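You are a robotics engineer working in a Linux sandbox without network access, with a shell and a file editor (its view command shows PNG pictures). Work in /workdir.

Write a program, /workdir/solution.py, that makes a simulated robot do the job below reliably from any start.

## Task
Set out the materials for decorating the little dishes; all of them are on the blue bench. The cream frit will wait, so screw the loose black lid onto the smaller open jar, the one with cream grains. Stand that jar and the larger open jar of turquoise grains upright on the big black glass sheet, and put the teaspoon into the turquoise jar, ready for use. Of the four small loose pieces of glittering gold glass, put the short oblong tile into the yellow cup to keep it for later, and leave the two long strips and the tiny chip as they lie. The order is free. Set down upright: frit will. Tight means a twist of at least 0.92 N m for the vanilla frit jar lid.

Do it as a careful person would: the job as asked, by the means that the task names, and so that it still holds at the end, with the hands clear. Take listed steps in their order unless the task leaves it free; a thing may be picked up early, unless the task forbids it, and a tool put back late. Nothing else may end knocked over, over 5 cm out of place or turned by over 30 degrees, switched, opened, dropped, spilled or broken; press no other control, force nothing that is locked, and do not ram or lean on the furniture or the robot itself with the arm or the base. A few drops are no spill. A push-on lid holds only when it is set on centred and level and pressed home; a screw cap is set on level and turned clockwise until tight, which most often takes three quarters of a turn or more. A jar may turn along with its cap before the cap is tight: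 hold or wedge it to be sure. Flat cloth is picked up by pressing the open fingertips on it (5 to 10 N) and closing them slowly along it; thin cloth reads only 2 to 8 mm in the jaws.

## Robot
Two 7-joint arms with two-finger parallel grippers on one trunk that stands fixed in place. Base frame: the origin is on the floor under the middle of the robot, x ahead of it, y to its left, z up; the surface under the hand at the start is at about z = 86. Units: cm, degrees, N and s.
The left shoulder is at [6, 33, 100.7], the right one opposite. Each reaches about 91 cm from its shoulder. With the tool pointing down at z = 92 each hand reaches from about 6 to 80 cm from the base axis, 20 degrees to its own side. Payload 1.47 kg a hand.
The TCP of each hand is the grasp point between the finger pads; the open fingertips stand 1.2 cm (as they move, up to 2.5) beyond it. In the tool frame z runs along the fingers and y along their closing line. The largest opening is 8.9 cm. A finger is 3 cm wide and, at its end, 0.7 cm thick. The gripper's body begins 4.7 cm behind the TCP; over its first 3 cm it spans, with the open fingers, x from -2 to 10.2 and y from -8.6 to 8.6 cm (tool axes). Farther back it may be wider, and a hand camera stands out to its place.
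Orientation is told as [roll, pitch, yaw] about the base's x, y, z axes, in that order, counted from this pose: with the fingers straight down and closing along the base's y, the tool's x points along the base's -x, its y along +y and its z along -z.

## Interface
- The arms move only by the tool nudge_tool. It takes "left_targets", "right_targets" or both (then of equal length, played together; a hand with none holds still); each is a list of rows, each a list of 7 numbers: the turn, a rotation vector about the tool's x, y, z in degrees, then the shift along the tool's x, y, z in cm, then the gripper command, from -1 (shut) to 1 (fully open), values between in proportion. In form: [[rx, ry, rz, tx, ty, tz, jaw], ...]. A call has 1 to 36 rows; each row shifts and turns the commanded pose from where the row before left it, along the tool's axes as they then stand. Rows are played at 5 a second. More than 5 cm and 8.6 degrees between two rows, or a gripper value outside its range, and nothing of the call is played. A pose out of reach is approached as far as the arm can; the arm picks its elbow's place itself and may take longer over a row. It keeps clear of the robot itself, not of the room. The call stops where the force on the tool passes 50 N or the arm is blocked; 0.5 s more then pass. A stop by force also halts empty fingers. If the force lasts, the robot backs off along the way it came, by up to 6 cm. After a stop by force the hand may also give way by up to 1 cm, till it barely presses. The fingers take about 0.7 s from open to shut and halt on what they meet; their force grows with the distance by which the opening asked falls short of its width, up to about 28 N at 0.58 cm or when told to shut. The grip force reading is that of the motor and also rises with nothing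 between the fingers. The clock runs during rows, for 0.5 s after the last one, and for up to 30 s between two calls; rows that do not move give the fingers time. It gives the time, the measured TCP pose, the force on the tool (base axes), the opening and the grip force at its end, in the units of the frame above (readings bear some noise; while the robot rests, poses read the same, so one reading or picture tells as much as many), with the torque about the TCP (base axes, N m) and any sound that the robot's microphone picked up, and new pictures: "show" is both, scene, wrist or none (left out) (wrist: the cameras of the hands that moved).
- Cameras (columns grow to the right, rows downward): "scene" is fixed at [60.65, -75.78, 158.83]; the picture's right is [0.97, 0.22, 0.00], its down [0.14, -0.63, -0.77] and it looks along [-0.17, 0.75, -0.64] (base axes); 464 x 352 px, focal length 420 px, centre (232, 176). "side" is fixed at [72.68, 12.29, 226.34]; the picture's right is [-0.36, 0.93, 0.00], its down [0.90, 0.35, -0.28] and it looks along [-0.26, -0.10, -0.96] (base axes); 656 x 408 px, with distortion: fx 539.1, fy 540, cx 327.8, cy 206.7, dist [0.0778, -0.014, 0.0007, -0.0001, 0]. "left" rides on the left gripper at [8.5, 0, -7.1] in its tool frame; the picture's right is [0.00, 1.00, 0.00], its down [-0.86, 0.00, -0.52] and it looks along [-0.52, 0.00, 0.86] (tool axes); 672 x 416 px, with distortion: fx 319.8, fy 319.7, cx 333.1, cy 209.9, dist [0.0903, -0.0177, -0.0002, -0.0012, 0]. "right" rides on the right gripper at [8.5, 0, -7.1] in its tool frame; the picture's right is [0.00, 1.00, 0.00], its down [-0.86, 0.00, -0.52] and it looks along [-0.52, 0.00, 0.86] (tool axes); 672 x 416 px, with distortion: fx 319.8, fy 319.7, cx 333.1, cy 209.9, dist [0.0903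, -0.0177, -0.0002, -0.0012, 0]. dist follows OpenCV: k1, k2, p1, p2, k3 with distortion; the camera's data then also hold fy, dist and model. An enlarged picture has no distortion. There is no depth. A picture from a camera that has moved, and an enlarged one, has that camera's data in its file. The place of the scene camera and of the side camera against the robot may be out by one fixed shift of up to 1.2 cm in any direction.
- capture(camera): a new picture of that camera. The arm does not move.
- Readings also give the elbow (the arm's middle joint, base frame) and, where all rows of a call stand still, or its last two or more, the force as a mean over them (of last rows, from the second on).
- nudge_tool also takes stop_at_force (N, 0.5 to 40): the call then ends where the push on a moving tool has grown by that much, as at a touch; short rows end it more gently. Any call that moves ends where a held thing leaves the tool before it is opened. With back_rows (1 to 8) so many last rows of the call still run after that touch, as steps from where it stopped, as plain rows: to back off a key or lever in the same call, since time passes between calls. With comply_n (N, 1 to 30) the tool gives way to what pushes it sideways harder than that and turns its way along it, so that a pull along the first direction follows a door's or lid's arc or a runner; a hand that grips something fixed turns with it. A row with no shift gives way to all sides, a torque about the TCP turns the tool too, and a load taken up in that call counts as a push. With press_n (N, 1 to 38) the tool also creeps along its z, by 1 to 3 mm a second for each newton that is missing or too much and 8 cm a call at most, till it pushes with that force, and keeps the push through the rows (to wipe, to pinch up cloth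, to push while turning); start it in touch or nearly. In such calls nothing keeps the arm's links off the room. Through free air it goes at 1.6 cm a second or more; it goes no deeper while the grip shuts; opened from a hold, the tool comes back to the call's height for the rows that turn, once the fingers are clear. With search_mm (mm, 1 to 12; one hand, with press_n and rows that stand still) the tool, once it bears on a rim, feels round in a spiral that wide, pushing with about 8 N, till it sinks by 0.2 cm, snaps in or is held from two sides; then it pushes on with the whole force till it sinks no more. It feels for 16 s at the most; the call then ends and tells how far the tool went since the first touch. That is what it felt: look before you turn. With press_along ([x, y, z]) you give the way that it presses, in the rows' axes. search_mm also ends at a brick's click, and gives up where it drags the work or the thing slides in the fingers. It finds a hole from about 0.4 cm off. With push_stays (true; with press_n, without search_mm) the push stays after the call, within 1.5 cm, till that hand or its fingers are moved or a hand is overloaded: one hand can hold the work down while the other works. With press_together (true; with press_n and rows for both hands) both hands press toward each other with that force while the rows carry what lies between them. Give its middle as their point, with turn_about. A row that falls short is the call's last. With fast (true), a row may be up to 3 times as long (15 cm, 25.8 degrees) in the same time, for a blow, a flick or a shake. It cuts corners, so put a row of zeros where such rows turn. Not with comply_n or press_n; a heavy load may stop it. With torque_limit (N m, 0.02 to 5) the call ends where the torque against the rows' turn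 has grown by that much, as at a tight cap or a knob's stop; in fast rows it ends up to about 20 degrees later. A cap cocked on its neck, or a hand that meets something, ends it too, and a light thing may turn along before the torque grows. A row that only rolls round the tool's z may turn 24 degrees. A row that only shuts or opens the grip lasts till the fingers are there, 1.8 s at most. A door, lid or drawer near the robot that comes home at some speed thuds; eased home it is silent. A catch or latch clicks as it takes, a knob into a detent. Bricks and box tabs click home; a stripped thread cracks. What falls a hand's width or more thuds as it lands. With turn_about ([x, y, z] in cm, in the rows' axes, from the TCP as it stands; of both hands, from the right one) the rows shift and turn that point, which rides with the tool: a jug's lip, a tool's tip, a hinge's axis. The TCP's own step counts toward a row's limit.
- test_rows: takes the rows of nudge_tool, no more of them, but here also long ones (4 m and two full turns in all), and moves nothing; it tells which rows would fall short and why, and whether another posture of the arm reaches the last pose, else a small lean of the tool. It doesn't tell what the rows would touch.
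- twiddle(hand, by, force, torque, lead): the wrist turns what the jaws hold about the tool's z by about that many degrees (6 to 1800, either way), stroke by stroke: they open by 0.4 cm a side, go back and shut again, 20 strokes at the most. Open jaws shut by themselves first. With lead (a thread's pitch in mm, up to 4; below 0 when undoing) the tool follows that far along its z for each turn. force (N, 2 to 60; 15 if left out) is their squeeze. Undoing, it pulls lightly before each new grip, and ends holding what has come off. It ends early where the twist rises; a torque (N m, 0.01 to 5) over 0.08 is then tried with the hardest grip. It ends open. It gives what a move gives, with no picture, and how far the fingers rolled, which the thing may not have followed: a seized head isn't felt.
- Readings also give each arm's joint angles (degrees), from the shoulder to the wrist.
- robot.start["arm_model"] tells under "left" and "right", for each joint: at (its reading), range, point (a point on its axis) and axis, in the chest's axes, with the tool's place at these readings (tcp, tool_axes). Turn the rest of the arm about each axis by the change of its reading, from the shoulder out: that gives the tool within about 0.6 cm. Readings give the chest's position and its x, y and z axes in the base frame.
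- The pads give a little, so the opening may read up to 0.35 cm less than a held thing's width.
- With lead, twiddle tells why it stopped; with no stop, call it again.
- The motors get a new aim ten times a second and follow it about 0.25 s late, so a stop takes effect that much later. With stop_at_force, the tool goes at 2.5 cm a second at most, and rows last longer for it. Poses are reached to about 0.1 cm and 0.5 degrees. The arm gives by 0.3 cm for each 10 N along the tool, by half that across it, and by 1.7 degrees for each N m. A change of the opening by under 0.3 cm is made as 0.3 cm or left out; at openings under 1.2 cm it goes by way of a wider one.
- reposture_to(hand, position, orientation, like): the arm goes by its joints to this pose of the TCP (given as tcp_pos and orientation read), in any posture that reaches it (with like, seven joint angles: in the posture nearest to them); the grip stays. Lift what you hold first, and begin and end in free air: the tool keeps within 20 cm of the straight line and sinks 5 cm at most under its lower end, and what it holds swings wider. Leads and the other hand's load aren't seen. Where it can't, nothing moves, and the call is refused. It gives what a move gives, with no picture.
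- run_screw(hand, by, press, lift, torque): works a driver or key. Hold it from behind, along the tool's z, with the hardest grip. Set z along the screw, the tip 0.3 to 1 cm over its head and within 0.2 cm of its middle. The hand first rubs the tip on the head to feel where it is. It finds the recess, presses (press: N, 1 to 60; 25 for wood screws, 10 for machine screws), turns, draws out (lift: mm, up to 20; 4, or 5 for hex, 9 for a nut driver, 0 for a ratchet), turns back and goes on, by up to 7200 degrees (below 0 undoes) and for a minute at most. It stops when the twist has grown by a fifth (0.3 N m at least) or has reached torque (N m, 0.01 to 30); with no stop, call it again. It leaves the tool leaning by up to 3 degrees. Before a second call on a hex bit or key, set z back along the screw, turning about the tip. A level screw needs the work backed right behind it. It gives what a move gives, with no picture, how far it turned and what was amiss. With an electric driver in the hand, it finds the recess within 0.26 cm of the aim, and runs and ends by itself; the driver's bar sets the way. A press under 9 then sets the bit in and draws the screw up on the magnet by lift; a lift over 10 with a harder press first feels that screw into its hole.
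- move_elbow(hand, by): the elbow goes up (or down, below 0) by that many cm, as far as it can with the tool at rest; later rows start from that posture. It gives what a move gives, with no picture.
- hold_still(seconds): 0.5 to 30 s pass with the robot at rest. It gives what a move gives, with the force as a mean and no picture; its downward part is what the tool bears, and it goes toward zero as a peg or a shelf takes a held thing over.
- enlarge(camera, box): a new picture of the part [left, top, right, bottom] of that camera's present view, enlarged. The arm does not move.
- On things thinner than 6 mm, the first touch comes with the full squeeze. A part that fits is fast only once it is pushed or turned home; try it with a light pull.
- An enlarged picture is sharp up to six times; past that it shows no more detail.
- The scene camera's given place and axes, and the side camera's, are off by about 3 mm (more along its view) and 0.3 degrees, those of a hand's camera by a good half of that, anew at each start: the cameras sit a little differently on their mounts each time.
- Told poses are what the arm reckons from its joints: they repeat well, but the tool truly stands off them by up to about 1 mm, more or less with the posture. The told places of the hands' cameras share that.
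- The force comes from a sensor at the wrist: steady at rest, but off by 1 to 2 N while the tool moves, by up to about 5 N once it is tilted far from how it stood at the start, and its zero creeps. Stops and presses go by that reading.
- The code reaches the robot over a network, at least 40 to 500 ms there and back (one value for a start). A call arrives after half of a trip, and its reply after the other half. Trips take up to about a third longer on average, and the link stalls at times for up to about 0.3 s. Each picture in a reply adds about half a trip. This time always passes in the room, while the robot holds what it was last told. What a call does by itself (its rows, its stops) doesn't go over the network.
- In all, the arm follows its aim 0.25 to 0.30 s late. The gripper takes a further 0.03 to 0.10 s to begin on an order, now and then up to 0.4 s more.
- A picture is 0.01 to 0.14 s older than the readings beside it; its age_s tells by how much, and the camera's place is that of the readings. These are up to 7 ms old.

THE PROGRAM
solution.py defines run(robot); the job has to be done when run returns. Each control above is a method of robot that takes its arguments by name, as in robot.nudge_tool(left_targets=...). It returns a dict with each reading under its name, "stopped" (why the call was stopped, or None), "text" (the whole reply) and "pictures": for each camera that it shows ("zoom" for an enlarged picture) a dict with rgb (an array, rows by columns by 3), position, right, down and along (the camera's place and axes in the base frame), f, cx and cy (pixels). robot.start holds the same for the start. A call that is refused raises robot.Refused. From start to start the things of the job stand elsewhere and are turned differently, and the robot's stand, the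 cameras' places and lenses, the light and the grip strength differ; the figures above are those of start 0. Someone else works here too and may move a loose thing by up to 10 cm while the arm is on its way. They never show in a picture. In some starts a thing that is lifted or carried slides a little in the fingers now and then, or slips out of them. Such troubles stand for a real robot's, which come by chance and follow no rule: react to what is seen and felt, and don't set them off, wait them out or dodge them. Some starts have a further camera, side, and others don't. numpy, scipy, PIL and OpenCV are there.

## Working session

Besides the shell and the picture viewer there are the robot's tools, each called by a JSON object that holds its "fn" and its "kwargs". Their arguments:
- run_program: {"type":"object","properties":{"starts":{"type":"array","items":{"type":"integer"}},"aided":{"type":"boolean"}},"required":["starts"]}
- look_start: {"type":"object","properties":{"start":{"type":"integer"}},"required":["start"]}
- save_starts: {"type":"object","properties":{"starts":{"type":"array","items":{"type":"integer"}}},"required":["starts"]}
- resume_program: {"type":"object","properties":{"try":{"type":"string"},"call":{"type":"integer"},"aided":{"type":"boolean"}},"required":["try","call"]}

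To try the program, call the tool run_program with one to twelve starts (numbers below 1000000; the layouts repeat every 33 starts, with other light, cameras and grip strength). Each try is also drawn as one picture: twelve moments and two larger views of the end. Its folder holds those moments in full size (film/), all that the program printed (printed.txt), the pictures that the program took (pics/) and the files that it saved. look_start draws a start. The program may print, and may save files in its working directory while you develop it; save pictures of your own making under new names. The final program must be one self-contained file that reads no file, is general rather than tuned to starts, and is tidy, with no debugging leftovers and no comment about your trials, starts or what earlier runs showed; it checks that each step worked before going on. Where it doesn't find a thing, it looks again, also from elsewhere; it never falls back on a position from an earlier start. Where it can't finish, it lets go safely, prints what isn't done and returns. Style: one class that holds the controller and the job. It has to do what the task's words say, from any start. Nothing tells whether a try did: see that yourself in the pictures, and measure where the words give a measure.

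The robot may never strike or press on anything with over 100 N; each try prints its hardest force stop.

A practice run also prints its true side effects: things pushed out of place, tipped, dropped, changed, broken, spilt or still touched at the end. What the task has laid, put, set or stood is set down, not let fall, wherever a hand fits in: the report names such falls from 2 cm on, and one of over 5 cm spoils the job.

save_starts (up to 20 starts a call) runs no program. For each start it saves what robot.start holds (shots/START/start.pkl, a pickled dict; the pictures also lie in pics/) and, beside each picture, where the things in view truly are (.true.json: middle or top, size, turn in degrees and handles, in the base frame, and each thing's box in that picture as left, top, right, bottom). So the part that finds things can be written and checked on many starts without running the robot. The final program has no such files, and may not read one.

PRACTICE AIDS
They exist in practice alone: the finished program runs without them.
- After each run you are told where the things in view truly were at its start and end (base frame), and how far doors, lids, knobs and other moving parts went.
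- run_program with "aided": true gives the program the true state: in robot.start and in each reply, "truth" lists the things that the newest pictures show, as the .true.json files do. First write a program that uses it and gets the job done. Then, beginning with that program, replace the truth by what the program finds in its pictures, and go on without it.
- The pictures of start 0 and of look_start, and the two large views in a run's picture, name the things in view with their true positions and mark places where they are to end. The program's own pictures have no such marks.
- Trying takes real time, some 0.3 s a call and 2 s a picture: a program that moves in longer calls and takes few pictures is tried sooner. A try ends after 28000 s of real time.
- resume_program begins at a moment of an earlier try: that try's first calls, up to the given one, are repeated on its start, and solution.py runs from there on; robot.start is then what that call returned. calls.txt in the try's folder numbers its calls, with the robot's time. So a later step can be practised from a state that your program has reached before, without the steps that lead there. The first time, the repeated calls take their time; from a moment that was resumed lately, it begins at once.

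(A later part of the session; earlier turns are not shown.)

```bash
cd /workdir; sed -n 235,470p src/d_job.py
```

```text
        return name in self.things and self.on_sheet(self.things[name]["place"], ROUND[name]["radius"] - 0.3)

    def stand_jar(self, name, hands):
        """Stand a jar on the bare black sheet with the first hand that finds a place, and see that it is there."""
        for hand in hands:
            self.take_turn(hand)
            if self.stands_on_sheet(name):
                break
            self.set_jaws(hand, OPEN)
            if spots := self.free_spots(hand, name, "sheet", ROUND[name]["radius"]):
                nearest_on_own_side = min(spots, key=lambda spot: spot[0] @ [1, -0.5 * SIDE[hand]] - 4 * min(spot[1], 1.7))
                self.carry(hand, name, nearest_on_own_side[0])
                break
        self.locate(hand, name, lambda _: self.now(hand)[3], ROUND[name]["circle"][1] + 10)
        if not self.stands_on_sheet(name):
            raise RuntimeError(f"the {name} does not stand on the sheet")

    def stand_turquoise(self):
        self.stand_jar("turquoise jar", ("right", "left"))

    def stand_cream(self):
        self.stand_jar("closed jar", ("left", "right"))

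    def take_spoon(self, hand):
        """Pick up the spoon near the end of its handle, the hand leaning back from the bowl."""
        for _ in range(2):
            self.set_jaws(hand, SPOON_WIDTH + 2.0)
            spoon = self.locate(hand, "spoon", lambda spoon: spoon["heading"], 14.0, twice=hand not in self.camera_error)
            pose = astride(hand, spoon, -3.6, 0, 30)
            if arm_allows(hand, pose, wrist=175) and self.room(hand, [pose, raised(pose, 6.0)], ignored=("spoon",)) > 0.3:
                return self.pinch(hand, "spoon", pose, SPOON_WIDTH, SPOON_LENGTH)
            grips = list(itertools.product((-2.0, 0.0, -4.0, -5.5), (0, 180), (0, 25, -25)))
            self.make_room(hand, "spoon", pose, grips, SPOON_WIDTH, SPOON_LENGTH)
        raise RuntimeError("there is no room at the spoon")

    def spoon_is_in_jar(self, hand, heading):
        """Look into the turquoise jar from one side after another until the spoon's handle is seen."""
        self.set_jaws(hand, OPEN)
        for turn in (0, 40, -40, 110, 180, -110):
            if self.shows_handle_in(self.locate(hand, "turquoise jar", lambda _: heading + turn, 24.0)):
                self.loose.discard("spoon")
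                break
        return "spoon" not in self.loose

    def put_spoon(self, hand="right"):
        """Take the spoon by its handle, tip it bowl down and stand it in the turquoise jar."""
        self.take_turn(hand)
        if "spoon" not in self.things and not any("spoon" in seen for _, seen in self.surveys(hand)):
            if self.spoon_is_in_jar(hand, 0.0):
                return
        self.known(hand, "turquoise jar")
        self.take_spoon(hand)
        spoon = self.held[hand]
        self.skim(hand, "turquoise jar", 14.0)

        def dipped(jar, heading, height):
            return stance(hand, at(jar["place"], BENCH + height) - aim(heading, -50) @ spoon["points"][-1], heading, -50)

        def beside_jar(jar):
            headings = outward(hand, jar["place"]) + np.array([-150, -130, -110, -90, 90, 110, 130, 150])
            choices = [[dipped(jar, heading, 2.0)] for heading in headings if arm_allows(hand, dipped(jar, heading, 13.0), 1.0)]
            return self.roomiest(hand, choices, ignored=("turquoise jar",))[0][3]

        jar = self.locate(hand, "turquoise jar", beside_jar, 19.5)
        if not self.stands_on_sheet("turquoise jar"):
            self.done.discard(self.stand_turquoise)
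            raise RuntimeError("the turquoise jar is no longer on the sheet")
        heading = self.now(hand)[3]
        self.need_room(hand, dipped(jar, heading, 2.0), "turquoise jar")
        self.fly(hand, dipped(jar, heading, 13.0), step=2.5)
        self.move(hand, dipped(jar, heading, 8.0), step=0.5, stop_at_force=2.0)
        # With its bowl this deep in the jar, the spoon may turn or slide in the fingers.
        self.held[hand] = None
        self.touch_down(hand, 3.0, force=2.0, step=0.5) or self.touch_down(hand, 4.6, force=2.0, step=0.2)
        if self.width(hand) > SPOON_WIDTH - 0.3 and self.now(hand)[2] > dipped(jar, heading, 4.5)[2]:
            self.held[hand] = spoon
            raise RuntimeError("the spoon did not get down into the jar")
        self.set_jaws(hand, SPOON_WIDTH + 0.8)
        self.things.pop("spoon")
        pose = self.now(hand)
        self.move(hand, pose - np.array([*8 * aim(*pose[3:])[:, 2], 0, 0]), step=1.0)
        self.withdraw(hand)
        if not self.spoon_is_in_jar(hand, heading):
            raise RuntimeError("the spoon is not seen in the jar")

    def start_lid(self, hand="left"):
        """Set the lid on the jar of cream grains and run it down its thread."""
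        self.take_turn(hand)
        jar = self.known(hand, "cream jar")
        off_centre = self.take_round(hand, "lid", liked=outward(hand, jar["place"]) + 150, twice=True)
        self.move(hand, raised(self.now(hand), 1.5), step=0.6)
        self.skim(hand, "cream jar", 12.0)
        jar = self.locate(hand, "cream jar", lambda jar: outward(hand, jar["place"]) + 150, 12.7, stand_off=5.0)
        heading = self.now(hand)[3]
        seated = stance(hand, at(jar["place"], self.foot_height("cream jar") + 10.2) - off_centre * unit(heading), heading)
        self.need_room(hand, seated, "cream jar")
        idle = self.seat_lid(hand, seated)
        start = raised(self.now(hand), -0.1)
        centre = start[:3] + off_centre * unit(heading)
        turns = [np.array([*(centre - off_centre * unit(heading - turn) - UP * THREAD_PITCH * turn / 450), heading - turn, 0])
                 for turn in np.arange(0, 263, 7.5)]
        clear = list(itertools.takewhile(lambda pose: self.room(hand, [pose], ignored=("cream jar",)) > 0.5, turns))
        self.play(hand, clear, torque_limit=0.3)
        self.move(hand, raised(self.now(hand), 0.8), step=0.2)
        self.rest(hand, 4)
        if idle[0, 2] - self.wrench(hand)[0, 2] < 0.9:
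            raise RuntimeError("the lid does not bear the jar when it is lifted")
        self.loose = self.loose - {"lid", "cream jar"} | {"closed jar"}
        self.things.pop("lid")
        self.things["closed jar"] = self.things.pop("cream jar")
        self.held[hand].update(name="closed jar", low=raised(self.now(hand), -0.8))
        self.touch_down(hand, 1.5, step=0.1)
        self.release(hand)

    def seat_lid(self, hand, seated):
        """Lower the lid over the neck, and give the wrench that the hand felt while the lid hung free.

        Where the lid rides on the rim, it is lifted and shifted toward the side that bears.
        """
        self.move(hand, raised(seated, 2.5), raised(seated, 1.5), step=1.0)
        for shift in np.linspace(0.14, 0.07, 12):
            self.rest(hand, 3)
            if abs(self.width(hand) - self.held[hand]["width"]) > 0.025:
                raise RuntimeError("the lid slid in the fingers")
            idle = self.wrench(hand)
            height = self.touch_down(hand, 2.2, step=0.1)
            if height is None:
                raise RuntimeError("the lid met no jar")
            if height < seated[2] + 0.5:
                return idle
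            self.play(hand, [raised(self.now(hand), -0.2)] * 3)
            force, moment = self.wrench(hand) - idle
            if force[2] > 1.5:
                toward = np.array([-moment[1], moment[0]])
                seated[:2] = self.pose(hand)[0][:2] + shift * toward / max(np.linalg.norm(toward), 0.02)
                self.move(hand, raised(self.now(hand), 0.5), raised(seated, self.now(hand)[2] + 0.5 - seated[2]), step=0.5)
        raise RuntimeError("the lid would not go over the neck")

    def holding_stances(self, place):
        """The stances in which the right hand comes from the side to hold a jar; None if it cannot do so there."""
        if any(apart(place, other) < 8 for other in self.awkward):
            return None
        choices = [[stance("right", at(place, BENCH + HOLDING_HEIGHT) - back * unit(heading), heading, HOLDING_LEAN)
                    for back in (5.0, 0.0)] for heading in (90, 100, 80, 110, 70) if heading > 70 or place[0] > 38]
        return next((poses for poses in choices if self.room("right", poses, OPEN, ("closed jar",)) > 1.2), None)

    def hold_jar(self, hand, back, around_jar):
        self.take_turn(hand)
        self.set_jaws(hand, OPEN)
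        self.reposture(hand, stance(hand, FREE_AIR, 90, HOLDING_LEAN), HOLDING_POSTURE)
        self.move(hand, raised(back, BENCH + 24 - back[2]), step=2.5)
        self.move(hand, back, around_jar, step=0.5, stop_at_force=5.0)
        self.set_jaws(hand, 0.0)
        self.rest(hand, 1)
        if abs(self.width(hand) - 2 * ROUND["closed jar"]["radius"]) > 0.45:
            raise RuntimeError("the holding hand missed the jar")

    def tighten_lid(self, hand="left", holder="right"):
        """Hold the jar with one hand and turn the lid tight with the other."""
        if self.twist >= AIMED_TWIST:
            return
        self.take_turn(hand)
        jar = self.locate(hand, "closed jar", lambda _: self.now(hand)[3], 19.4)
        if self.holding_stances(jar["place"]) is None:
            self.carry(hand, "closed jar", self.bench_spot(hand, "closed jar", ROUND["closed jar"]["radius"], lambda place: (
                abs(place[1]) < 20 and self.holding_stances(place + [1, 0]) is not None)))
            jar = self.locate(hand, "closed jar", lambda _: self.now(hand)[3], 19.4)
        stances = self.holding_stances(jar["place"])
        if stances is None:
            raise RuntimeError("there is no room to hold the jar")
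        self.awkward.append(jar["place"])
        self.hold_jar(holder, *stances)
        heading = min(stances[1][3] + 25, outward(hand, jar["place"]) + WRIST_RANGE)
        self.set_jaws(hand, 7.9)
        self.fly(hand, stance(hand, at(jar["place"], BENCH + 19.4), heading))
        lid = self.fit_circle(self.look(hand), "closed jar", at(jar["place"], self.foot_height("closed jar") + 9.4), least=0.35)
        if lid is None:
            raise RuntimeError("the lid is not seen on the held jar")
        self.things["closed jar"]["place"] = lid["place"]
        pose = stance(hand, at(lid["place"], self.foot_height("closed jar") + ROUND["closed jar"]["grip"][0]), heading)
        self.move(hand, raised(pose, 2.6), step=1.0)
        self.move(hand, pose, step=0.5, stop_at_force=4.0)
        self.awkward.pop()
        self.twist_tight(hand, pose, heading - stances[1][3] + 35)
        self.withdraw(hand)
        self.withdraw(holder)
        if self.twist < TIGHT + 0.05:
            raise RuntimeError(f"the lid took a twist of only {self.twist:.2f} N m")

    def twist_tight(self, hand, pose, stroke):
        """Turn the lid clockwise, stroke by stroke and ever less at a time, noting the greatest twist that it takes."""
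        for _ in range(8):
            self.move(hand, pose, step=0.5)
            idle = self.wrench(hand)[1, 2]
            self.set_jaws(hand, 0.0)
            if abs(self.width(hand) - ROUND["closed jar"]["grip"][1]) > 0.45:
                raise RuntimeError("the fingers missed the lid")
            turned, stalls = 0.0, 0
            while turned < stroke and self.twist < AIMED_TWIST and stalls < 6:
                turned += np.clip((AIMED_TWIST + 0.05 - self.twist) / 0.065, 2.5, 15.0)
                end = pose - np.array([0, 0, 0, min(turned, stroke), 0])
                if self.play(hand, between(self.now(hand), end, 1.0, 3.0) + [end]):
                    raise RuntimeError("the hand was stopped while turning the lid")
                twist = self.wrench(hand)[1, 2] - idle
                stalls = stalls + 1 if 0.6 < twist < self.twist + 0.02 else 0
                self.twist = max(self.twist, twist)
            self.release(hand)
            if self.twist >= AIMED_TWIST:
                return

    def run(self):
        steps = [(self.keep_tile, None, "the tile is not in the cup"),
                 (self.stand_turquoise, None, "the turquoise jar is not on the sheet"),
                 (self.put_spoon, self.stand_turquoise, "the spoon is not in the turquoise jar"),
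                 (self.start_lid, None, "the lid is not on its jar"),
                 (self.tighten_lid, self.start_lid, "the lid is not tight"),
                 (self.stand_cream, self.tighten_lid, "the cream jar is not on the sheet")]
        self.note([self.develop(hand, self.robot.start["pictures"][hand]) for hand in SIDE])
        for _ in range(3):
            for step, needed, _ in steps:
                for _ in range(3):
                    if step in self.done or (needed and needed not in self.done):
                        break
                    try:
                        step()
                        self.done.add(step)
                    except Exception as trouble:
                        print(f"Setback in {step.__name__}: {trouble}")
                        self.free_hands()
        self.free_hands()
        undone = [words for step, _, words in steps if step not in self.done]
        print("Not done: " + "; ".join(undone) + "." if undone else "The job is done.")


def run(robot):
    FritSetter(robot).run()
```

```bash
cd /workdir; cat dev/lg.sh; ls runs/030_start162 | head; wc -l runs/030_start162/log.txt runs/030_start133/log.txt; grep -n "Setback\|freeing" runs/030_start162/log.txt runs/030_start133/log.txt
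```

```text
#!/bin/bash
# lg.sh run from to [findname]
awk -v a=$2 -v b=$3 -v f="${4:-NONE}" '/^[0-9]+ /{n=$1} n>=a && n<=b { if ($1=="find") { if ($2 ~ f) print } else print }' /workdir/runs/$1/log.txt | sed -e 's/stopped in row \([0-9]*\) ([a-z]* hand): /r\1 /' -e 's/the force on the tool changed.*/touch/' -e "s/capture {'camera': '[a-z]*'}/CAP/" -e 's/locate>sight/L>s/' | cut -c1-${W:-215}
calls.txt
film
film.png
log.txt
pics
printed.txt
solution.py
v000_left.pkl
v000_right.pkl
v005_left.pkl
  409 runs/030_start162/log.txt
  243 runs/030_start133/log.txt
  652 total
```

```bash
cd /workdir; W=200 dev/lg.sh 030_start162 0 400 NONE | awk '/start_lid|seat_lid|stand_cream|free_hands/' | cut -c1-200 | sed -n 1,140p
```

```text
17 42.4 freed>free_hands>withdraw l n9 p=[61.69,17.54,106.98] o=[0.0,0.0,-123.1] F=[0.0,0.2,0.3] M=[-0.01,0.0,0.0] w=1.56 g=0.0 q7=65 
110 248.6 start_lid>take_round>set_jaws l n2 p=[36.03,62.01,120.01] o=[0.1,0.1,-45.3] F=[-0.4,-0.3,0.5] M=[0.05,-0.05,0.0] w=8.48 g=0.0 q7=98 
115 264.2 start_lid>take_round l n8 p=[40.99,13.93,90.75] o=[0.1,0.0,-88.4] F=[-0.4,-0.3,0.5] M=[0.06,-0.05,0.0] w=8.48 g=0.0 q7=124 
116 266.4 start_lid>take_round l n8 p=[40.98,13.95,88.15] o=[0.1,0.0,-88.4] F=[-0.3,-0.2,0.4] M=[0.04,-0.03,0.0] w=8.48 g=0.2 q7=123 
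118 268.6 start_lid>take_round>grasp l n1 p=[40.98,13.95,88.15] o=[0.1,0.0,-88.4] F=[-0.2,-0.2,0.6] M=[0.04,-0.03,0.0] w=6.6 g=28.1 q7=123 
119 270.0 start_lid l n4 p=[40.95,13.9,89.67] o=[0.1,0.0,-88.4] F=[-0.5,-0.2,0.1] M=[0.05,-0.07,0.0] w=6.6 g=27.9 q7=124 
120 274.8 start_lid>skim l n21 p=[35.59,-4.68,89.69] o=[0.1,0.0,-88.4] F=[-0.2,-0.1,0.3] M=[0.04,-0.03,0.0] w=6.6 g=27.8 q7=142 
122 start_lid>L>s CAP 
123 280.0 start_lid>seat_lid l n8 p=[32.54,-17.0,97.79] o=[0.1,-0.2,-92.6] F=[-0.9,0.1,3.1] M=[-0.02,0.0,-0.02] w=6.6 g=27.8 q7=147 
124 281.2 start_lid>seat_lid l n3 p=[32.55,-17.0,97.79] o=[0.1,-0.2,-92.6] F=[-0.8,0.0,3.2] M=[-0.04,-0.01,-0.02] w=6.6 g=27.8 q7=147 
125 282.8 start_lid>seat_lid>touch_down l n23 p=[32.58,-17.02,97.79] o=[-0.1,-0.2,-92.6] F=[-0.3,0.4,1.8] M=[0.0,-0.03,0.0] w=6.6 g=28.0 q7=147 STOP r5 touch
126 283.9 start_lid>seat_lid l n3 p=[32.54,-16.98,97.77] o=[0.0,-0.5,-92.6] F=[0.2,-0.6,3.3] M=[-0.05,-0.05,0.02] w=6.6 g=27.9 q7=147 
127 285.1 start_lid>seat_lid l n3 p=[32.53,-16.97,97.77] o=[0.0,-0.4,-92.6] F=[0.0,-0.4,3.2] M=[-0.06,-0.05,0.02] w=6.6 g=27.4 q7=147 
128 286.4 start_lid>seat_lid>touch_down l n23 p=[32.52,-17.01,97.77] o=[0.1,-0.5,-92.6] F=[-0.1,0.0,1.3] M=[0.04,-0.02,0.01] w=6.6 g=27.8 q7=147 STOP r4 touch
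129 287.6 start_lid>seat_lid l n3 p=[32.5,-17.03,97.79] o=[0.3,-0.1,-92.5] F=[0.3,-0.6,3.5] M=[-0.06,-0.06,0.02] w=6.6 g=27.7 q7=148 
130 288.8 start_lid>seat_lid l n3 p=[32.49,-17.03,97.79] o=[0.3,-0.1,-92.6] F=[0.2,-0.4,3.4] M=[-0.05,-0.04,0.01] w=6.6 g=27.6 q7=148 
131 290.2 start_lid>seat_lid>touch_down l n23 p=[32.5,-17.04,97.78] o=[0.2,-0.4,-92.7] F=[-0.1,0.0,1.1] M=[0.01,-0.03,0.01] w=6.6 g=27.6 q7=147 STOP r4 touch
132 291.4 start_lid>seat_lid l n3 p=[32.51,-16.98,97.78] o=[0.0,-0.3,-92.7] F=[-0.7,0.2,3.5] M=[-0.03,-0.01,0.0] w=6.6 g=27.6 q7=147 
133 292.6 start_lid>seat_lid l n3 p=[32.52,-16.98,97.78] o=[0.0,-0.3,-92.7] F=[-0.6,0.3,3.5] M=[-0.05,-0.01,0.0] w=6.6 g=27.5 q7=147 
134 294.0 start_lid>seat_lid>touch_down l n23 p=[32.53,-17.01,97.78] o=[-0.2,-0.2,-92.7] F=[-0.5,-0.1,1.3] M=[0.05,-0.03,0.0] w=6.6 g=28.1 q7=147 STOP r4 touch
135 295.2 start_lid>seat_lid l n3 p=[32.5,-17.0,97.78] o=[0.2,-0.3,-92.7] F=[0.1,-0.7,3.3] M=[-0.04,-0.03,0.01] w=6.6 g=28.0 q7=147 
136 296.4 start_lid>seat_lid l n3 p=[32.49,-17.0,97.78] o=[0.2,-0.3,-92.7] F=[0.0,-0.4,3.2] M=[-0.04,-0.03,0.01] w=6.6 g=27.6 q7=147 
137 297.7 start_lid>seat_lid>touch_down l n23 p=[32.51,-17.08,97.8] o=[0.2,0.0,-92.7] F=[0.1,0.4,2.0] M=[0.01,0.01,0.01] w=6.6 g=27.8 q7=147 STOP r4 touch
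138 298.9 start_lid>seat_lid l n3 p=[32.49,-16.99,97.78] o=[0.0,-0.1,-92.7] F=[0.4,-0.3,3.5] M=[-0.09,-0.02,0.01] w=6.6 g=28.0 q7=147 
139 300.1 start_lid>seat_lid l n3 p=[32.48,-16.99,97.78] o=[0.0,-0.1,-92.7] F=[0.2,-0.4,3.7] M=[-0.05,-0.02,0.01] w=6.6 g=27.8 q7=147 
140 301.5 start_lid>seat_lid>touch_down l n23 p=[32.51,-17.02,97.77] o=[0.0,-0.4,-92.9] F=[-0.1,-0.4,1.2] M=[0.01,-0.04,0.01] w=6.6 g=28.2 q7=147 STOP r4 touch
141 302.7 start_lid>seat_lid l n3 p=[32.53,-17.0,97.78] o=[-0.3,-0.2,-92.5] F=[-1.2,-0.3,3.4] M=[-0.05,-0.01,-0.03] w=6.6 g=28.5 q7=147 
142 303.9 start_lid>seat_lid l n3 p=[32.56,-17.02,97.75] o=[-0.3,-0.2,-92.4] F=[-1.0,-0.4,3.3] M=[-0.04,-0.02,-0.03] w=6.6 g=27.9 q7=147 
143 305.4 start_lid>seat_lid>touch_down l n23 p=[32.56,-17.0,97.74] o=[-0.1,-0.5,-92.4] F=[-0.3,-0.3,1.0] M=[0.04,-0.05,0.0] w=6.6 g=28.1 q7=147 STOP r5 touch
144 306.6 start_lid>seat_lid l n3 p=[32.55,-16.97,97.76] o=[0.1,-0.1,-92.3] F=[0.1,-0.9,3.2] M=[-0.04,-0.05,0.01] w=6.6 g=28.0 q7=148 
145 307.8 start_lid>seat_lid l n3 p=[32.56,-17.01,97.76] o=[0.0,-0.1,-92.4] F=[-0.5,0.2,3.6] M=[-0.02,-0.05,0.0] w=6.6 g=27.8 q7=148 
146 309.2 start_lid>seat_lid>touch_down l n23 p=[32.54,-17.01,97.75] o=[0.1,-0.4,-92.3] F=[-0.3,-0.5,1.0] M=[0.05,-0.06,0.01] w=6.6 g=27.7 q7=148 STOP r4 touch
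147 310.4 start_lid>seat_lid l n3 p=[32.54,-17.03,97.75] o=[-0.1,-0.3,-92.4] F=[-0.7,0.2,3.5] M=[-0.02,-0.07,0.0] w=6.6 g=27.7 q7=148 
148 311.6 start_lid>seat_lid l n3 p=[32.54,-17.03,97.75] o=[-0.1,-0.3,-92.4] F=[-0.5,0.1,3.3] M=[-0.03,-0.05,0.01] w=6.6 g=28.0 q7=148 
149 313.2 start_lid>seat_lid>touch_down l n23 p=[32.55,-17.03,97.74] o=[-0.1,-0.6,-92.4] F=[-0.2,-0.2,1.1] M=[0.03,-0.05,0.02] w=6.6 g=27.4 q7=148 STOP r4 touch
150 314.4 start_lid>seat_lid l n3 p=[32.53,-17.02,97.75] o=[0.1,-0.1,-92.4] F=[-0.6,0.2,3.4] M=[-0.02,-0.01,-0.01] w=6.6 g=27.6 q7=148 
151 315.6 start_lid>seat_lid l n3 p=[32.53,-17.02,97.75] o=[0.1,-0.1,-92.4] F=[-0.6,0.2,3.5] M=[-0.02,-0.01,0.0] w=6.6 g=27.8 q7=148 
152 317.0 start_lid>seat_lid>touch_down l n23 p=[32.47,-17.08,97.71] o=[-0.1,-0.1,-92.4] F=[-0.5,-0.4,0.3] M=[0.03,-0.04,0.0] w=6.6 g=27.6 q7=148 STOP r4 touch
153 318.2 start_lid>seat_lid l n3 p=[32.48,-16.95,97.54] o=[-0.1,-0.1,-92.4] F=[-0.3,-0.9,0.6] M=[0.02,-0.01,0.0] w=6.6 g=28.0 q7=148 
154 319.4 start_lid>seat_lid l n3 p=[32.48,-16.95,97.53] o=[-0.1,-0.1,-92.4] F=[-0.2,-0.9,0.2] M=[0.04,-0.01,0.0] w=6.6 g=27.9 q7=148 
155 322.1 start_lid>seat_lid>touch_down l n23 p=[32.54,-17.0,96.81] o=[-0.1,-0.1,-92.4] F=[-0.6,-0.3,1.5] M=[0.02,-0.03,0.01] w=6.6 g=27.6 q7=148 STOP r11 touch
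156 323.3 start_lid>seat_lid l n3 p=[32.53,-16.99,96.8] o=[0.0,-0.4,-92.3] F=[0.1,-1.1,3.3] M=[-0.08,-0.06,0.02] w=6.6 g=27.9 q7=148 
157 324.7 start_lid>seat_lid l n4 p=[32.52,-17.0,97.09] o=[-0.1,-0.1,-92.4] F=[-0.3,-0.2,0.4] M=[0.05,-0.05,0.0] w=6.6 g=27.6 q7=148 
158 325.9 start_lid>seat_lid l n3 p=[32.52,-17.0,97.09] o=[-0.1,-0.1,-92.4] F=[-0.3,-0.2,0.3] M=[0.05,-0.04,0.0] w=6.6 g=27.9 q7=148 
159 327.8 start_lid>seat_lid>touch_down l n23 p=[32.54,-17.04,96.82] o=[-0.1,-0.1,-92.4] F=[-0.5,0.4,0.9] M=[0.05,-0.04,0.0] w=6.6 g=27.6 q7=148 STOP r7 touch
160 329.0 start_lid>seat_lid l n3 p=[32.54,-17.12,96.81] o=[0.3,0.0,-92.4] F=[-0.7,0.3,3.5] M=[-0.02,-0.03,0.0] w=6.6 g=27.7 q7=148 
161 330.4 start_lid>seat_lid l n4 p=[32.55,-17.11,97.13] o=[0.3,0.2,-92.4] F=[-0.1,-0.2,0.2] M=[0.06,-0.02,0.01] w=6.6 g=28.4 q7=148 
162 333.4 free_hands>set_down>fly l n12 p=[35.6,-4.74,97.18] o=[0.2,0.3,-88.4] F=[-0.2,-0.3,0.3] M=[0.07,-0.03,0.01] w=6.6 g=27.6 q7=143 
163 340.4 free_hands>set_down>touch_down l n34 p=[35.72,-4.78,88.35] o=[0.2,0.2,-88.4] F=[0.0,-0.1,0.9] M=[0.04,-0.02,0.01] w=6.6 g=27.6 q7=142 STOP r32 touch
165 344.0 freed>free_hands>withdraw l n10 p=[35.63,-4.68,107.06] o=[0.2,0.2,-88.4] F=[-0.3,-0.4,0.2] M=[0.08,-0.03,0.0] w=7.16 g=0.1 q7=144 
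167 346.2 start_lid>take_round>set_jaws l n2 p=[35.63,-4.69,107.02] o=[0.2,0.2,-88.4] F=[-0.3,-0.5,0.4] M=[0.08,-0.03,0.0] w=8.48 g=0.1 q7=144 
176 369.0 start_lid>take_round l n8 p=[35.69,-4.73,90.85] o=[-0.1,0.0,-92.1] F=[-0.1,-0.4,0.3] M=[0.09,0.0,0.0] w=8.48 g=0.1 q7=138 
177 371.2 start_lid>take_round l n8 p=[35.68,-4.76,88.28] o=[-0.1,0.0,-92.0] F=[-0.1,-0.4,0.4] M=[0.07,0.0,0.01] w=8.48 g=0.2 q7=138 
179 373.4 start_lid>take_round>grasp l n1 p=[35.68,-4.75,88.28] o=[-0.1,0.0,-92.0] F=[-0.2,-0.3,0.4] M=[0.07,-0.01,0.01] w=6.6 g=28.3 q7=138 
180 374.8 start_lid l n4 p=[35.68,-4.72,89.78] o=[-0.1,0.0,-92.1] F=[-0.1,-0.3,0.2] M=[0.06,-0.01,0.01] w=6.6 g=27.8 q7=138 
182 start_lid>L>s CAP 
183 380.2 start_lid>seat_lid l n9 p=[32.54,-16.93,97.79] o=[-0.1,0.0,-92.0] F=[0.1,-0.3,0.4] M=[0.06,0.02,0.01] w=6.6 g=27.9 q7=148 
184 381.4 start_lid>seat_lid l n3 p=[32.54,-16.93,97.81] o=[-0.1,0.0,-92.1] F=[0.0,-0.2,0.4] M=[0.05,0.0,0.01] w=6.6 g=27.6 q7=148 
185 385.5 start_lid>seat_lid>touch_down l n23 p=[32.55,-16.89,96.35] o=[-0.2,0.0,-92.1] F=[0.1,-0.6,0.8] M=[0.1,0.03,0.01] w=6.6 g=27.9 q7=148 STOP r18 touch
186 393.7 start_lid l n36 p=[32.39,-17.18,96.17] o=[-0.2,-0.1,5.1] F=[-0.4,-1.9,6.3] M=[-0.1,0.16,0.05] w=6.6 g=27.8 q7=-107 
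187 395.3 start_lid l n5 p=[32.45,-17.04,96.57] o=[0.1,-0.2,5.1] F=[0.0,-0.2,-2.1] M=[0.04,0.01,0.01] w=6.6 g=28.1 q7=-107 
188 396.7 start_lid l n4 p=[32.46,-17.05,96.6] o=[0.0,-0.2,5.1] F=[0.0,-0.3,-2.0] M=[0.05,0.0,0.01] w=6.6 g=27.7 q7=-107 
189 399.0 start_lid>touch_down l n15 p=[32.49,-17.01,96.18] o=[0.0,-0.1,5.1] F=[-0.1,0.3,0.2] M=[0.01,0.02,0.01] w=6.6 g=27.6 q7=-107 STOP r9 touch
190 400.2 start_lid>release>set_jaws l n2 p=[32.49,-17.01,96.18] o=[0.0,-0.1,5.1] F=[-0.1,-0.1,0.2] M=[0.03,-0.01,0.01] w=7.8 g=0.2 q7=-107 
233 499.2 stand_cream>set_jaws l n2 p=[35.74,61.92,120.18] o=[0.2,0.2,-45.1] F=[0.0,-0.2,0.4] M=[0.05,0.02,0.01] w=8.88 g=0.0 q7=92 
236 stand_cream>free_spots>surveys CAP 
240 516.4 stand_cream>carry>take_round l n9 p=[32.37,-17.09,98.56] o=[0.0,-0.3,-2.0] F=[0.1,0.1,0.4] M=[-0.01,0.03,0.02] w=8.48 g=0.1 q7=-116 
241 518.6 stand_cream>carry>take_round l n8 p=[32.37,-17.11,96.01] o=[0.0,-0.3,-2.0] F=[-0.1,-0.1,0.4] M=[0.03,0.0,0.01] w=8.48 g=0.1 q7=-116 
244 522.5 stand_cream>carry l n4 p=[32.36,-17.07,97.78] o=[-0.1,-0.3,-2.0] F=[0.0,-0.1,-1.9] M=[0.04,0.01,0.01] w=6.6 g=27.4 q7=-116 
245 529.2 stand_cream>carry>fly l n36 p=[44.09,-7.45,97.82] o=[0.1,-0.1,-1.9] F=[0.0,-0.1,0.4] M=[0.05,0.0,0.01] w=0.0 g=22.5 q7=-132 STOP r26 the held thing left the tool; the commanded pose is now t
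248 533.6 freed>free_hands>withdraw l n6 p=[44.11,-7.48,107.03] o=[0.1,-0.1,-2.0] F=[-0.1,-0.1,0.2] M=[0.05,-0.01,0.01] w=1.2 g=0.0 q7=-133 
250 536.1 stand_cream>set_jaws l n2 p=[44.12,-7.45,107.01] o=[0.1,-0.1,-1.9] F=[-0.1,-0.1,0.2] M=[0.04,-0.01,0.01] w=8.88 g=0.2 q7=-133 
252 stand_cream>free_spots>surveys CAP 
256 545.9 stand_cream>carry>take_round l n9 p=[43.3,-8.75,98.2] o=[0.1,0.0,1.9] F=[0.1,-0.1,0.3] M=[0.05,0.02,0.01] w=8.48 g=0.1 q7=-126 
257 548.1 stand_cream>carry>take_round l n8 p=[43.25,-8.76,95.62] o=[0.1,0.0,1.9] F=[0.2,0.1,0.4] M=[0.01,0.03,0.01] w=8.48 g=0.1 q7=-126 
260 552.7 stand_cream>carry l n4 p=[43.38,-8.66,98.23] o=[0.7,-0.5,2.1] F=[-0.3,2.7,5.6] M=[0.53,0.08,0.01] w=2.96 g=24.4 q7=-126 STOP r4 the held thing left the tool; the commanded pose is now the 
261 554.2 stand_cream>carry>check_hold r n0 p=[36.0,-61.96,120.04] o=[-0.1,0.1,45.1] F=[0.1,0.3,1.1] M=[-0.04,0.02,0.0] w=8.88 g=0.1 q7=93 
262 555.2 free_hands>set_down>fly l n2 p=[43.47,-8.73,98.41] o=[0.1,-0.1,1.5] F=[0.5,1.9,6.3] M=[0.43,0.01,0.02] w=2.37 g=24.7 q7=-127 
263 556.3 free_hands>set_down>touch_down l n12 p=[43.46,-8.78,98.58] o=[0.1,-0.2,1.6] F=[0.1,0.6,3.3] M=[0.27,0.08,0.01] w=1.96 g=17.7 q7=-126 STOP r3 touch
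265 558.9 free_hands>set_down>fly l n2 p=[43.38,-8.73,98.75] o=[0.1,-0.1,1.8] F=[0.7,1.0,4.7] M=[0.27,-0.11,0.02] w=1.36 g=25.9 q7=-126 
266 559.9 free_hands>set_down>touch_down l n13 p=[43.37,-8.72,98.81] o=[0.2,0.2,1.9] F=[0.5,1.0,2.0] M=[0.26,-0.06,0.01] w=1.23 g=22.5 q7=-126 STOP r2 touch
268 562.7 freed>free_hands>withdraw l n6 p=[43.2,-8.72,106.98] o=[-0.7,0.5,1.7] F=[0.0,-0.1,0.2] M=[0.04,0.01,0.02] w=1.85 g=0.1 q7=-127 
270 565.3 stand_cream>set_jaws l n2 p=[43.21,-8.7,106.95] o=[-0.7,0.5,1.7] F=[0.0,-0.1,0.1] M=[0.04,0.01,0.01] w=8.88 g=0.1 q7=-127 
272 stand_cream>free_spots>surveys CAP 
276 574.8 stand_cream>carry>take_round l n9 p=[43.15,-9.93,98.21] o=[-0.6,0.4,0.9] F=[0.0,0.0,0.2] M=[0.02,0.02,0.01] w=8.48 g=0.0 q7=-126 
277 577.0 stand_cream>carry>take_round l n8 p=[43.12,-9.95,95.66] o=[-0.6,0.4,0.9] F=[-0.1,0.0,0.2] M=[0.03,0.0,0.02] w=8.48 g=0.1 q7=-126 
280 580.9 stand_cream>carry l n4 p=[43.11,-9.91,97.42] o=[-0.9,0.1,0.9] F=[0.0,-0.1,-1.9] M=[0.04,0.02,0.01] w=6.57 g=27.5 q7=-126 
281 590.2 stand_cream>carry>fly l n36 p=[59.17,4.71,97.18] o=[-0.9,0.1,0.9] F=[0.2,-0.3,-2.0] M=[0.08,0.04,0.0] w=6.57 g=27.3 q7=-148 
282 591.0 stand_cream>carry>fly l n1 p=[59.14,4.69,97.16] o=[-0.9,0.1,0.9] F=[0.1,-0.2,-2.0] M=[0.06,0.04,0.0] w=6.57 g=28.1 q7=-148 
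283 593.9 stand_cream>carry>touch_down l n18 p=[59.2,4.69,96.01] o=[-0.8,0.1,0.9] F=[0.0,-0.1,-1.3] M=[0.06,0.01,0.02] w=6.57 g=27.5 q7=-148 STOP r12 touch
286 stand_cream>L>s CAP 
287 597.7 freed>free_hands>withdraw l n2 p=[59.2,4.68,107.4] o=[0.2,0.2,0.9] F=[-0.1,-0.2,0.1] M=[0.05,0.01,0.01] w=8.36 g=0.0 q7=-148 
```

```bash
cd /workdir; W=210 dev/lg.sh 030_start133 25 75 'turq' | cut -c1-210
```

```text
25 tile_is_kept>L>s CAP 
26 69.1 take_turn>to_viewpoint>fly l n13 p=[35.73,61.74,120.08] o=[0.1,-0.2,-44.6] F=[0.0,0.3,-0.5] M=[-0.04,0.01,0.0] w=1.31 g=0.0 q7=96 
27 77.1 surveys>to_viewpoint>fly r n36 p=[35.14,-19.09,125.94] o=[-0.2,0.1,-44.9] F=[-0.1,-0.5,-0.4] M=[0.06,-0.01,0.01] w=8.9 g=0.1 q7=-109 
28 79.4 surveys>to_viewpoint>fly r n7 p=[34.98,-12.01,126.9] o=[-0.2,0.1,0.0] F=[-0.4,-0.1,-0.8] M=[0.01,-0.05,0.02] w=8.9 g=0.0 q7=-144 
29 stand_turquoise>free_spots>surveys CAP 
        find turquoise jar {'place': [40.62, -19.29], 'score': 1.0}
30 83.3 carry>take_round>set_jaws r n2 p=[34.98,-12.03,126.87] o=[-0.2,0.1,-0.1] F=[-0.1,-0.2,-0.7] M=[0.03,-0.01,0.02] w=8.38 g=0.1 q7=-144 
31 89.6 L>s>fly r n27 p=[40.63,-19.26,105.07] o=[0.1,-0.2,171.8] F=[-0.1,0.2,-0.7] M=[-0.03,-0.01,0.01] w=8.38 g=0.0 q7=26 
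32 take_round>L>s CAP 
        find turquoise jar {'place': [40.43, -19.2], 'score': 1.0}
        find turquoise jar {'place': [40.43, -19.2], 'score': 1.0}
33 96.6 L>s>fly r n26 p=[40.35,-19.14,105.06] o=[0.0,-0.2,-8.5] F=[0.0,-0.3,-0.5] M=[0.04,0.02,0.01] w=8.38 g=0.0 q7=-146 
34 take_round>L>s CAP 
        find turquoise jar {'place': [40.77, -19.28], 'score': 1.0}
        find turquoise jar {'place': [40.77, -19.28], 'score': 1.0}
35 99.8 stand_turquoise>carry>take_round r n7 p=[40.53,-19.2,99.73] o=[0.0,-0.2,-8.6] F=[-0.4,0.0,-0.3] M=[-0.01,-0.05,-0.01] w=8.38 g=0.1 q7=-146 
36 102.3 stand_turquoise>carry>take_round r n8 p=[40.59,-19.22,97.16] o=[0.0,-0.2,-8.6] F=[-0.3,0.4,-0.4] M=[-0.06,-0.04,0.0] w=8.38 g=0.0 q7=-146 
37 103.9 take_round>grasp>set_jaws r n2 p=[40.63,-19.2,97.28] o=[0.3,-0.3,-8.5] F=[1.2,1.8,2.1] M=[0.09,-0.05,0.0] w=6.56 g=27.6 q7=-146 
38 105.0 carry>take_round>grasp r n1 p=[40.63,-19.2,97.28] o=[0.3,-0.3,-8.5] F=[1.3,1.8,2.0] M=[0.08,-0.03,0.01] w=6.56 g=28.1 q7=-146 
39 106.6 stand_turquoise>carry r n4 p=[40.55,-19.24,98.93] o=[0.0,0.1,-8.6] F=[-0.1,0.2,-5.7] M=[-0.04,-0.01,-0.01] w=6.53 g=27.1 q7=-146 
40 110.4 stand_turquoise>carry>fly r n32 p=[47.37,-17.19,100.45] o=[0.9,-0.8,-8.4] F=[1.7,5.6,15.3] M=[0.14,-0.02,-0.01] w=0.0 g=5.6 q7=-150 STOP r13 the held thing left the tool; the commanded pose is now th
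41 112.2 carry>fly>check_hold r n0 p=[47.43,-17.29,100.47] o=[0.9,-0.7,-8.5] F=[2.0,5.1,14.6] M=[0.15,-0.04,-0.01] w=0.0 g=21.3 q7=-150 
FREE HANDS
42 113.9 withdraw>release>set_jaws r n2 p=[47.13,-17.73,99.27] o=[-1.0,0.1,-8.5] F=[0.1,-0.4,-0.6] M=[0.07,0.02,-0.01] w=1.22 g=0.1 q7=-149 
43 115.8 freed>free_hands>withdraw r n5 p=[47.18,-17.61,105.89] o=[-1.3,0.0,-9.0] F=[0.0,0.1,-0.4] M=[-0.01,0.01,0.0] w=1.22 g=0.0 q7=-148 
44 117.0 freed>free_hands>withdraw r n2 p=[47.21,-17.62,107.85] o=[-0.1,-0.1,-9.0] F=[-0.1,-0.1,-0.1] M=[0.01,-0.01,0.0] w=1.22 g=0.1 q7=-149 
45 118.2 take_turn>to_viewpoint>fly l n2 p=[36.09,61.98,120.0] o=[0.2,-0.2,-44.7] F=[-0.1,0.2,-0.4] M=[-0.03,-0.01,0.0] w=1.31 g=0.1 q7=96 
46 120.1 stand_turquoise>set_jaws r n2 p=[47.21,-17.62,107.86] o=[-0.1,-0.1,-8.9] F=[0.3,-0.1,-0.3] M=[0.02,0.04,0.01] w=8.9 g=0.0 q7=-149 
47 122.5 surveys>to_viewpoint>fly r n8 p=[34.99,-12.08,127.0] o=[0.1,0.1,0.4] F=[-0.1,-0.4,-0.3] M=[0.05,0.01,0.0] w=8.9 g=0.1 q7=-144 
48 stand_turquoise>free_spots>surveys CAP 
        find turquoise jar {'place': [46.07, -17.79], 'score': 1.0}
49 126.8 carry>take_round>set_jaws r n2 p=[35.02,-12.09,126.97] o=[0.0,0.2,0.3] F=[-0.2,-0.2,-0.5] M=[0.03,-0.01,0.0] w=8.38 g=0.1 q7=-144 
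50 129.4 L>s>fly r n9 p=[46.16,-17.86,105.2] o=[-0.1,-0.1,-8.9] F=[0.0,-0.2,0.0] M=[0.03,0.0,0.01] w=8.38 g=0.1 q7=-149 
51 take_round>L>s CAP 
        find turquoise jar {'place': [46.22, -17.75], 'score': 1.0}
        find turquoise jar {'place': [46.21, -17.75], 'score': 1.0}
52 132.7 stand_turquoise>carry>take_round r n7 p=[46.29,-17.77,99.91] o=[-0.1,-0.1,-8.9] F=[-0.2,-0.2,-0.4] M=[0.03,-0.03,0.01] w=8.38 g=0.2 q7=-149 
53 135.2 stand_turquoise>carry>take_round r n8 p=[46.29,-17.74,97.32] o=[-0.1,-0.1,-8.9] F=[-0.2,-0.3,0.2] M=[0.04,-0.02,0.0] w=8.38 g=0.0 q7=-149 
54 136.8 take_round>grasp>set_jaws r n2 p=[46.29,-17.71,97.36] o=[-0.1,0.0,-8.9] F=[0.4,-0.1,-0.2] M=[0.1,0.0,0.02] w=6.46 g=28.2 q7=-149 
55 137.8 carry>take_round>grasp r n1 p=[46.29,-17.71,97.36] o=[-0.1,0.0,-8.9] F=[0.3,-0.2,-0.3] M=[0.09,0.02,0.01] w=6.46 g=26.9 q7=-149 
56 139.5 stand_turquoise>carry r n4 p=[46.26,-17.78,99.12] o=[-0.1,0.0,-8.9] F=[0.0,-0.6,-4.8] M=[0.08,0.01,0.0] w=6.46 g=28.4 q7=-149 
57 145.6 stand_turquoise>carry>fly r n23 p=[58.7,-15.01,99.13] o=[-0.1,0.0,-8.9] F=[0.0,0.2,-5.2] M=[-0.02,0.0,0.0] w=6.46 g=27.3 q7=-154 
58 148.9 stand_turquoise>carry>touch_down r n18 p=[58.73,-15.02,97.68] o=[-0.1,0.0,-8.9] F=[0.6,-0.3,-3.1] M=[0.06,0.06,0.0] w=6.46 g=27.8 q7=-154 STOP r13 touch
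59 150.2 carry>release>set_jaws r n2 p=[58.74,-15.02,97.71] o=[0.0,0.0,-8.9] F=[0.2,-0.4,0.0] M=[0.06,0.03,0.01] w=8.26 g=0.0 q7=-154 
60 152.1 L>s>fly r n5 p=[58.69,-15.06,105.27] o=[-0.1,0.0,-8.9] F=[-0.1,0.1,-0.7] M=[-0.01,-0.03,0.01] w=8.26 g=0.1 q7=-154 
61 stand_turquoise>L>s CAP 
        find turquoise jar {'place': [58.62, -15.19], 'score': 0.86}
        find turquoise jar {'place': [58.62, -15.19], 'score': 0.86}
62 153.9 take_turn>to_viewpoint>fly l n2 p=[35.99,62.01,120.0] o=[0.2,-0.2,-44.7] F=[-0.1,-0.2,-0.3] M=[0.03,0.0,0.0] w=1.31 g=0.1 q7=95 
63 155.6 put_spoon>take_spoon>set_jaws r n2 p=[58.69,-15.05,105.27] o=[-0.1,0.0,-8.8] F=[-0.1,0.1,-0.4] M=[-0.01,-0.01,0.0] w=2.82 g=0.1 q7=-154 
64 158.6 L>s>fly r n11 p=[37.79,-33.2,99.96] o=[0.1,0.2,-44.3] F=[0.0,-0.5,-0.3] M=[0.08,-0.01,0.02] w=2.82 g=0.1 q7=-128 
65 take_spoon>L>s CAP 
66 163.2 take_spoon>pinch>land r n12 p=[40.47,-35.64,90.39] o=[0.0,30.2,-44.3] F=[0.6,-0.9,-0.1] M=[0.13,0.09,0.0] w=2.82 g=0.1 q7=-157 
67 164.7 take_spoon>pinch>land r n3 p=[40.48,-35.64,90.42] o=[0.0,30.1,-44.3] F=[0.7,-0.8,-0.3] M=[0.12,0.1,0.0] w=2.82 g=0.2 q7=-157 
68 168.0 pinch>land>touch_down r n17 p=[40.51,-35.64,88.95] o=[0.0,30.1,-44.3] F=[0.0,-0.2,-0.1] M=[0.06,0.02,0.0] w=2.82 g=0.1 q7=-158 STOP r13 touch
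69 169.6 pinch>grasp>set_jaws r n2 p=[40.51,-35.64,88.96] o=[0.0,30.1,-44.3] F=[-0.1,-0.4,0.0] M=[0.09,0.02,-0.03] w=0.8 g=28.5 q7=-158 
70 170.7 take_spoon>pinch>grasp r n1 p=[40.51,-35.64,88.96] o=[0.0,30.1,-44.3] F=[0.0,-0.3,-0.1] M=[0.08,0.02,-0.02] w=0.8 g=27.9 q7=-158 
71 172.3 put_spoon>take_spoon>pinch r n4 p=[40.5,-35.65,90.73] o=[0.0,30.1,-44.3] F=[0.5,-0.5,-0.8] M=[0.09,0.07,0.01] w=0.8 g=27.5 q7=-157 
72 173.4 put_spoon>skim>lift_elbow r n0 p=[40.49,-35.65,90.72] o=[0.0,30.1,-44.3] F=[0.4,-0.5,-0.9] M=[0.09,0.08,0.01] w=0.8 g=27.7 q7=-157 
     | right hand out of reach, approached as far as the arm can: row 1
73 177.1 put_spoon>skim r n14 p=[48.94,-26.14,90.81] o=[0.0,30.1,-44.2] F=[0.0,-0.6,-0.6] M=[0.08,0.01,-0.02] w=0.8 g=27.7 q7=-149 
74 179.9 L>s>fly r n10 p=[58.57,-15.25,105.62] o=[0.1,-0.1,-51.4] F=[-0.1,-0.5,-0.8] M=[0.08,-0.02,0.0] w=0.8 g=27.8 q7=-113 
75 put_spoon>L>s CAP 
        find turquoise jar {'place': [58.64, -15.2], 'score': 0.68}
        find turquoise jar {'place': [58.64, -15.2], 'score': 0.68}
```

```bash
cd /workdir; grep -h "held thing left" runs/02[3-9]_*/log.txt runs/030_*/log.txt | grep -i "carry\|stand_" | cut -c1-150
```

```text
38 98.2 stand_turquoise>carry r n4 p=[42.08,-16.92,99.26] o=[0.1,-0.3,-6.1] F=[0.1,-0.2,0.0] M=[0.03,0.01,0.0] w=0.0 g=23.2 q7=-148 STOP stopped in ro
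310 828.9 stand_vanilla>carry>fly l n36 p=[35.16,4.96,99.01] o=[-0.3,0.0,47.0] F=[-0.8,-0.5,-0.1] M=[0.09,-0.13,0.0] w=0.03 g=3.3 q7=-91 STOP stopped 
65 161.3 stand_turquoise>carry>fly r n36 p=[33.32,-15.14,99.38] o=[-0.2,0.1,-3.5] F=[-0.2,0.8,0.5] M=[-0.12,0.01,0.0] w=0.0 g=4.6 q7=-137 STOP stopped
189 447.6 stand_vanilla>carry l n4 p=[32.72,-1.75,97.85] o=[0.2,-0.1,-2.1] F=[0.2,-0.4,0.8] M=[0.07,0.01,-0.01] w=0.0 g=22.3 q7=-130 STOP stopped in r
39 104.6 stand_turquoise>carry r n4 p=[37.38,-14.55,99.75] o=[-0.3,-0.2,-9.6] F=[0.2,0.5,0.2] M=[-0.06,-0.01,-0.01] w=0.0 g=22.9 q7=-132 STOP stopped 
161 427.3 stand_cream>carry>fly l n36 p=[36.15,13.3,97.78] o=[-0.3,-0.2,6.7] F=[0.4,0.2,-0.4] M=[-0.04,0.07,-0.01] w=0.0 g=21.6 q7=-135 STOP stopped i
40 110.4 stand_turquoise>carry>fly r n32 p=[47.37,-17.19,100.45] o=[0.9,-0.8,-8.4] F=[1.7,5.6,15.3] M=[0.14,-0.02,-0.01] w=0.0 g=5.6 q7=-150 STOP stop
245 529.2 stand_cream>carry>fly l n36 p=[44.09,-7.45,97.82] o=[0.1,-0.1,-1.9] F=[0.0,-0.1,0.4] M=[0.05,0.0,0.01] w=0.0 g=22.5 q7=-132 STOP stopped in 
260 552.7 stand_cream>carry l n4 p=[43.38,-8.66,98.23] o=[0.7,-0.5,2.1] F=[-0.3,2.7,5.6] M=[0.53,0.08,0.01] w=2.96 g=24.4 q7=-126 STOP stopped in row 
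```

```bash
cd /workdir; grep -l "stand_.*held thing left" runs/02[3-9]_*/log.txt runs/030_*/log.txt; grep -h "seat_lid>touch_down" runs/02[3-9]_*/log.txt runs/030_*/log.txt | sed -e 's/.*p=\[[^,]*,[^,]*,\([0-9.]*\)\].*/\1/' | awk '{printf "%.1f\n",$1}' | sort -n | uniq -c; grep -h "keep_tile.*held thing left" runs/028*/log.txt runs/030*/log.txt | cut -c1-160
```

```text
runs/023_start108/log.txt
runs/026_start117/log.txt
runs/028_start125/log.txt
runs/028_start127/log.txt
runs/030_start133/log.txt
runs/030_start162/log.txt
      4 96.1
     12 96.2
     27 96.3
      5 96.4
      2 96.8
      7 97.1
     18 97.2
      7 97.3
      1 97.4
      1 97.5
      3 97.7
      7 97.8
14 41.9 keep_tile>take_tile>pinch l n4 p=[66.79,9.58,90.58] o=[0.2,0.2,-123.0] F=[0.0,-0.2,0.3] M=[0.02,0.0,-0.01] w=1.49 g=0.0 q7=67 STOP stopped in row 4 (lef
15 38.5 keep_tile>skim l n24 p=[61.69,17.57,90.64] o=[0.3,0.1,-123.1] F=[-0.2,0.1,0.3] M=[0.01,-0.02,-0.01] w=1.56 g=0.1 q7=62 STOP stopped in row 7 (left hand)
```

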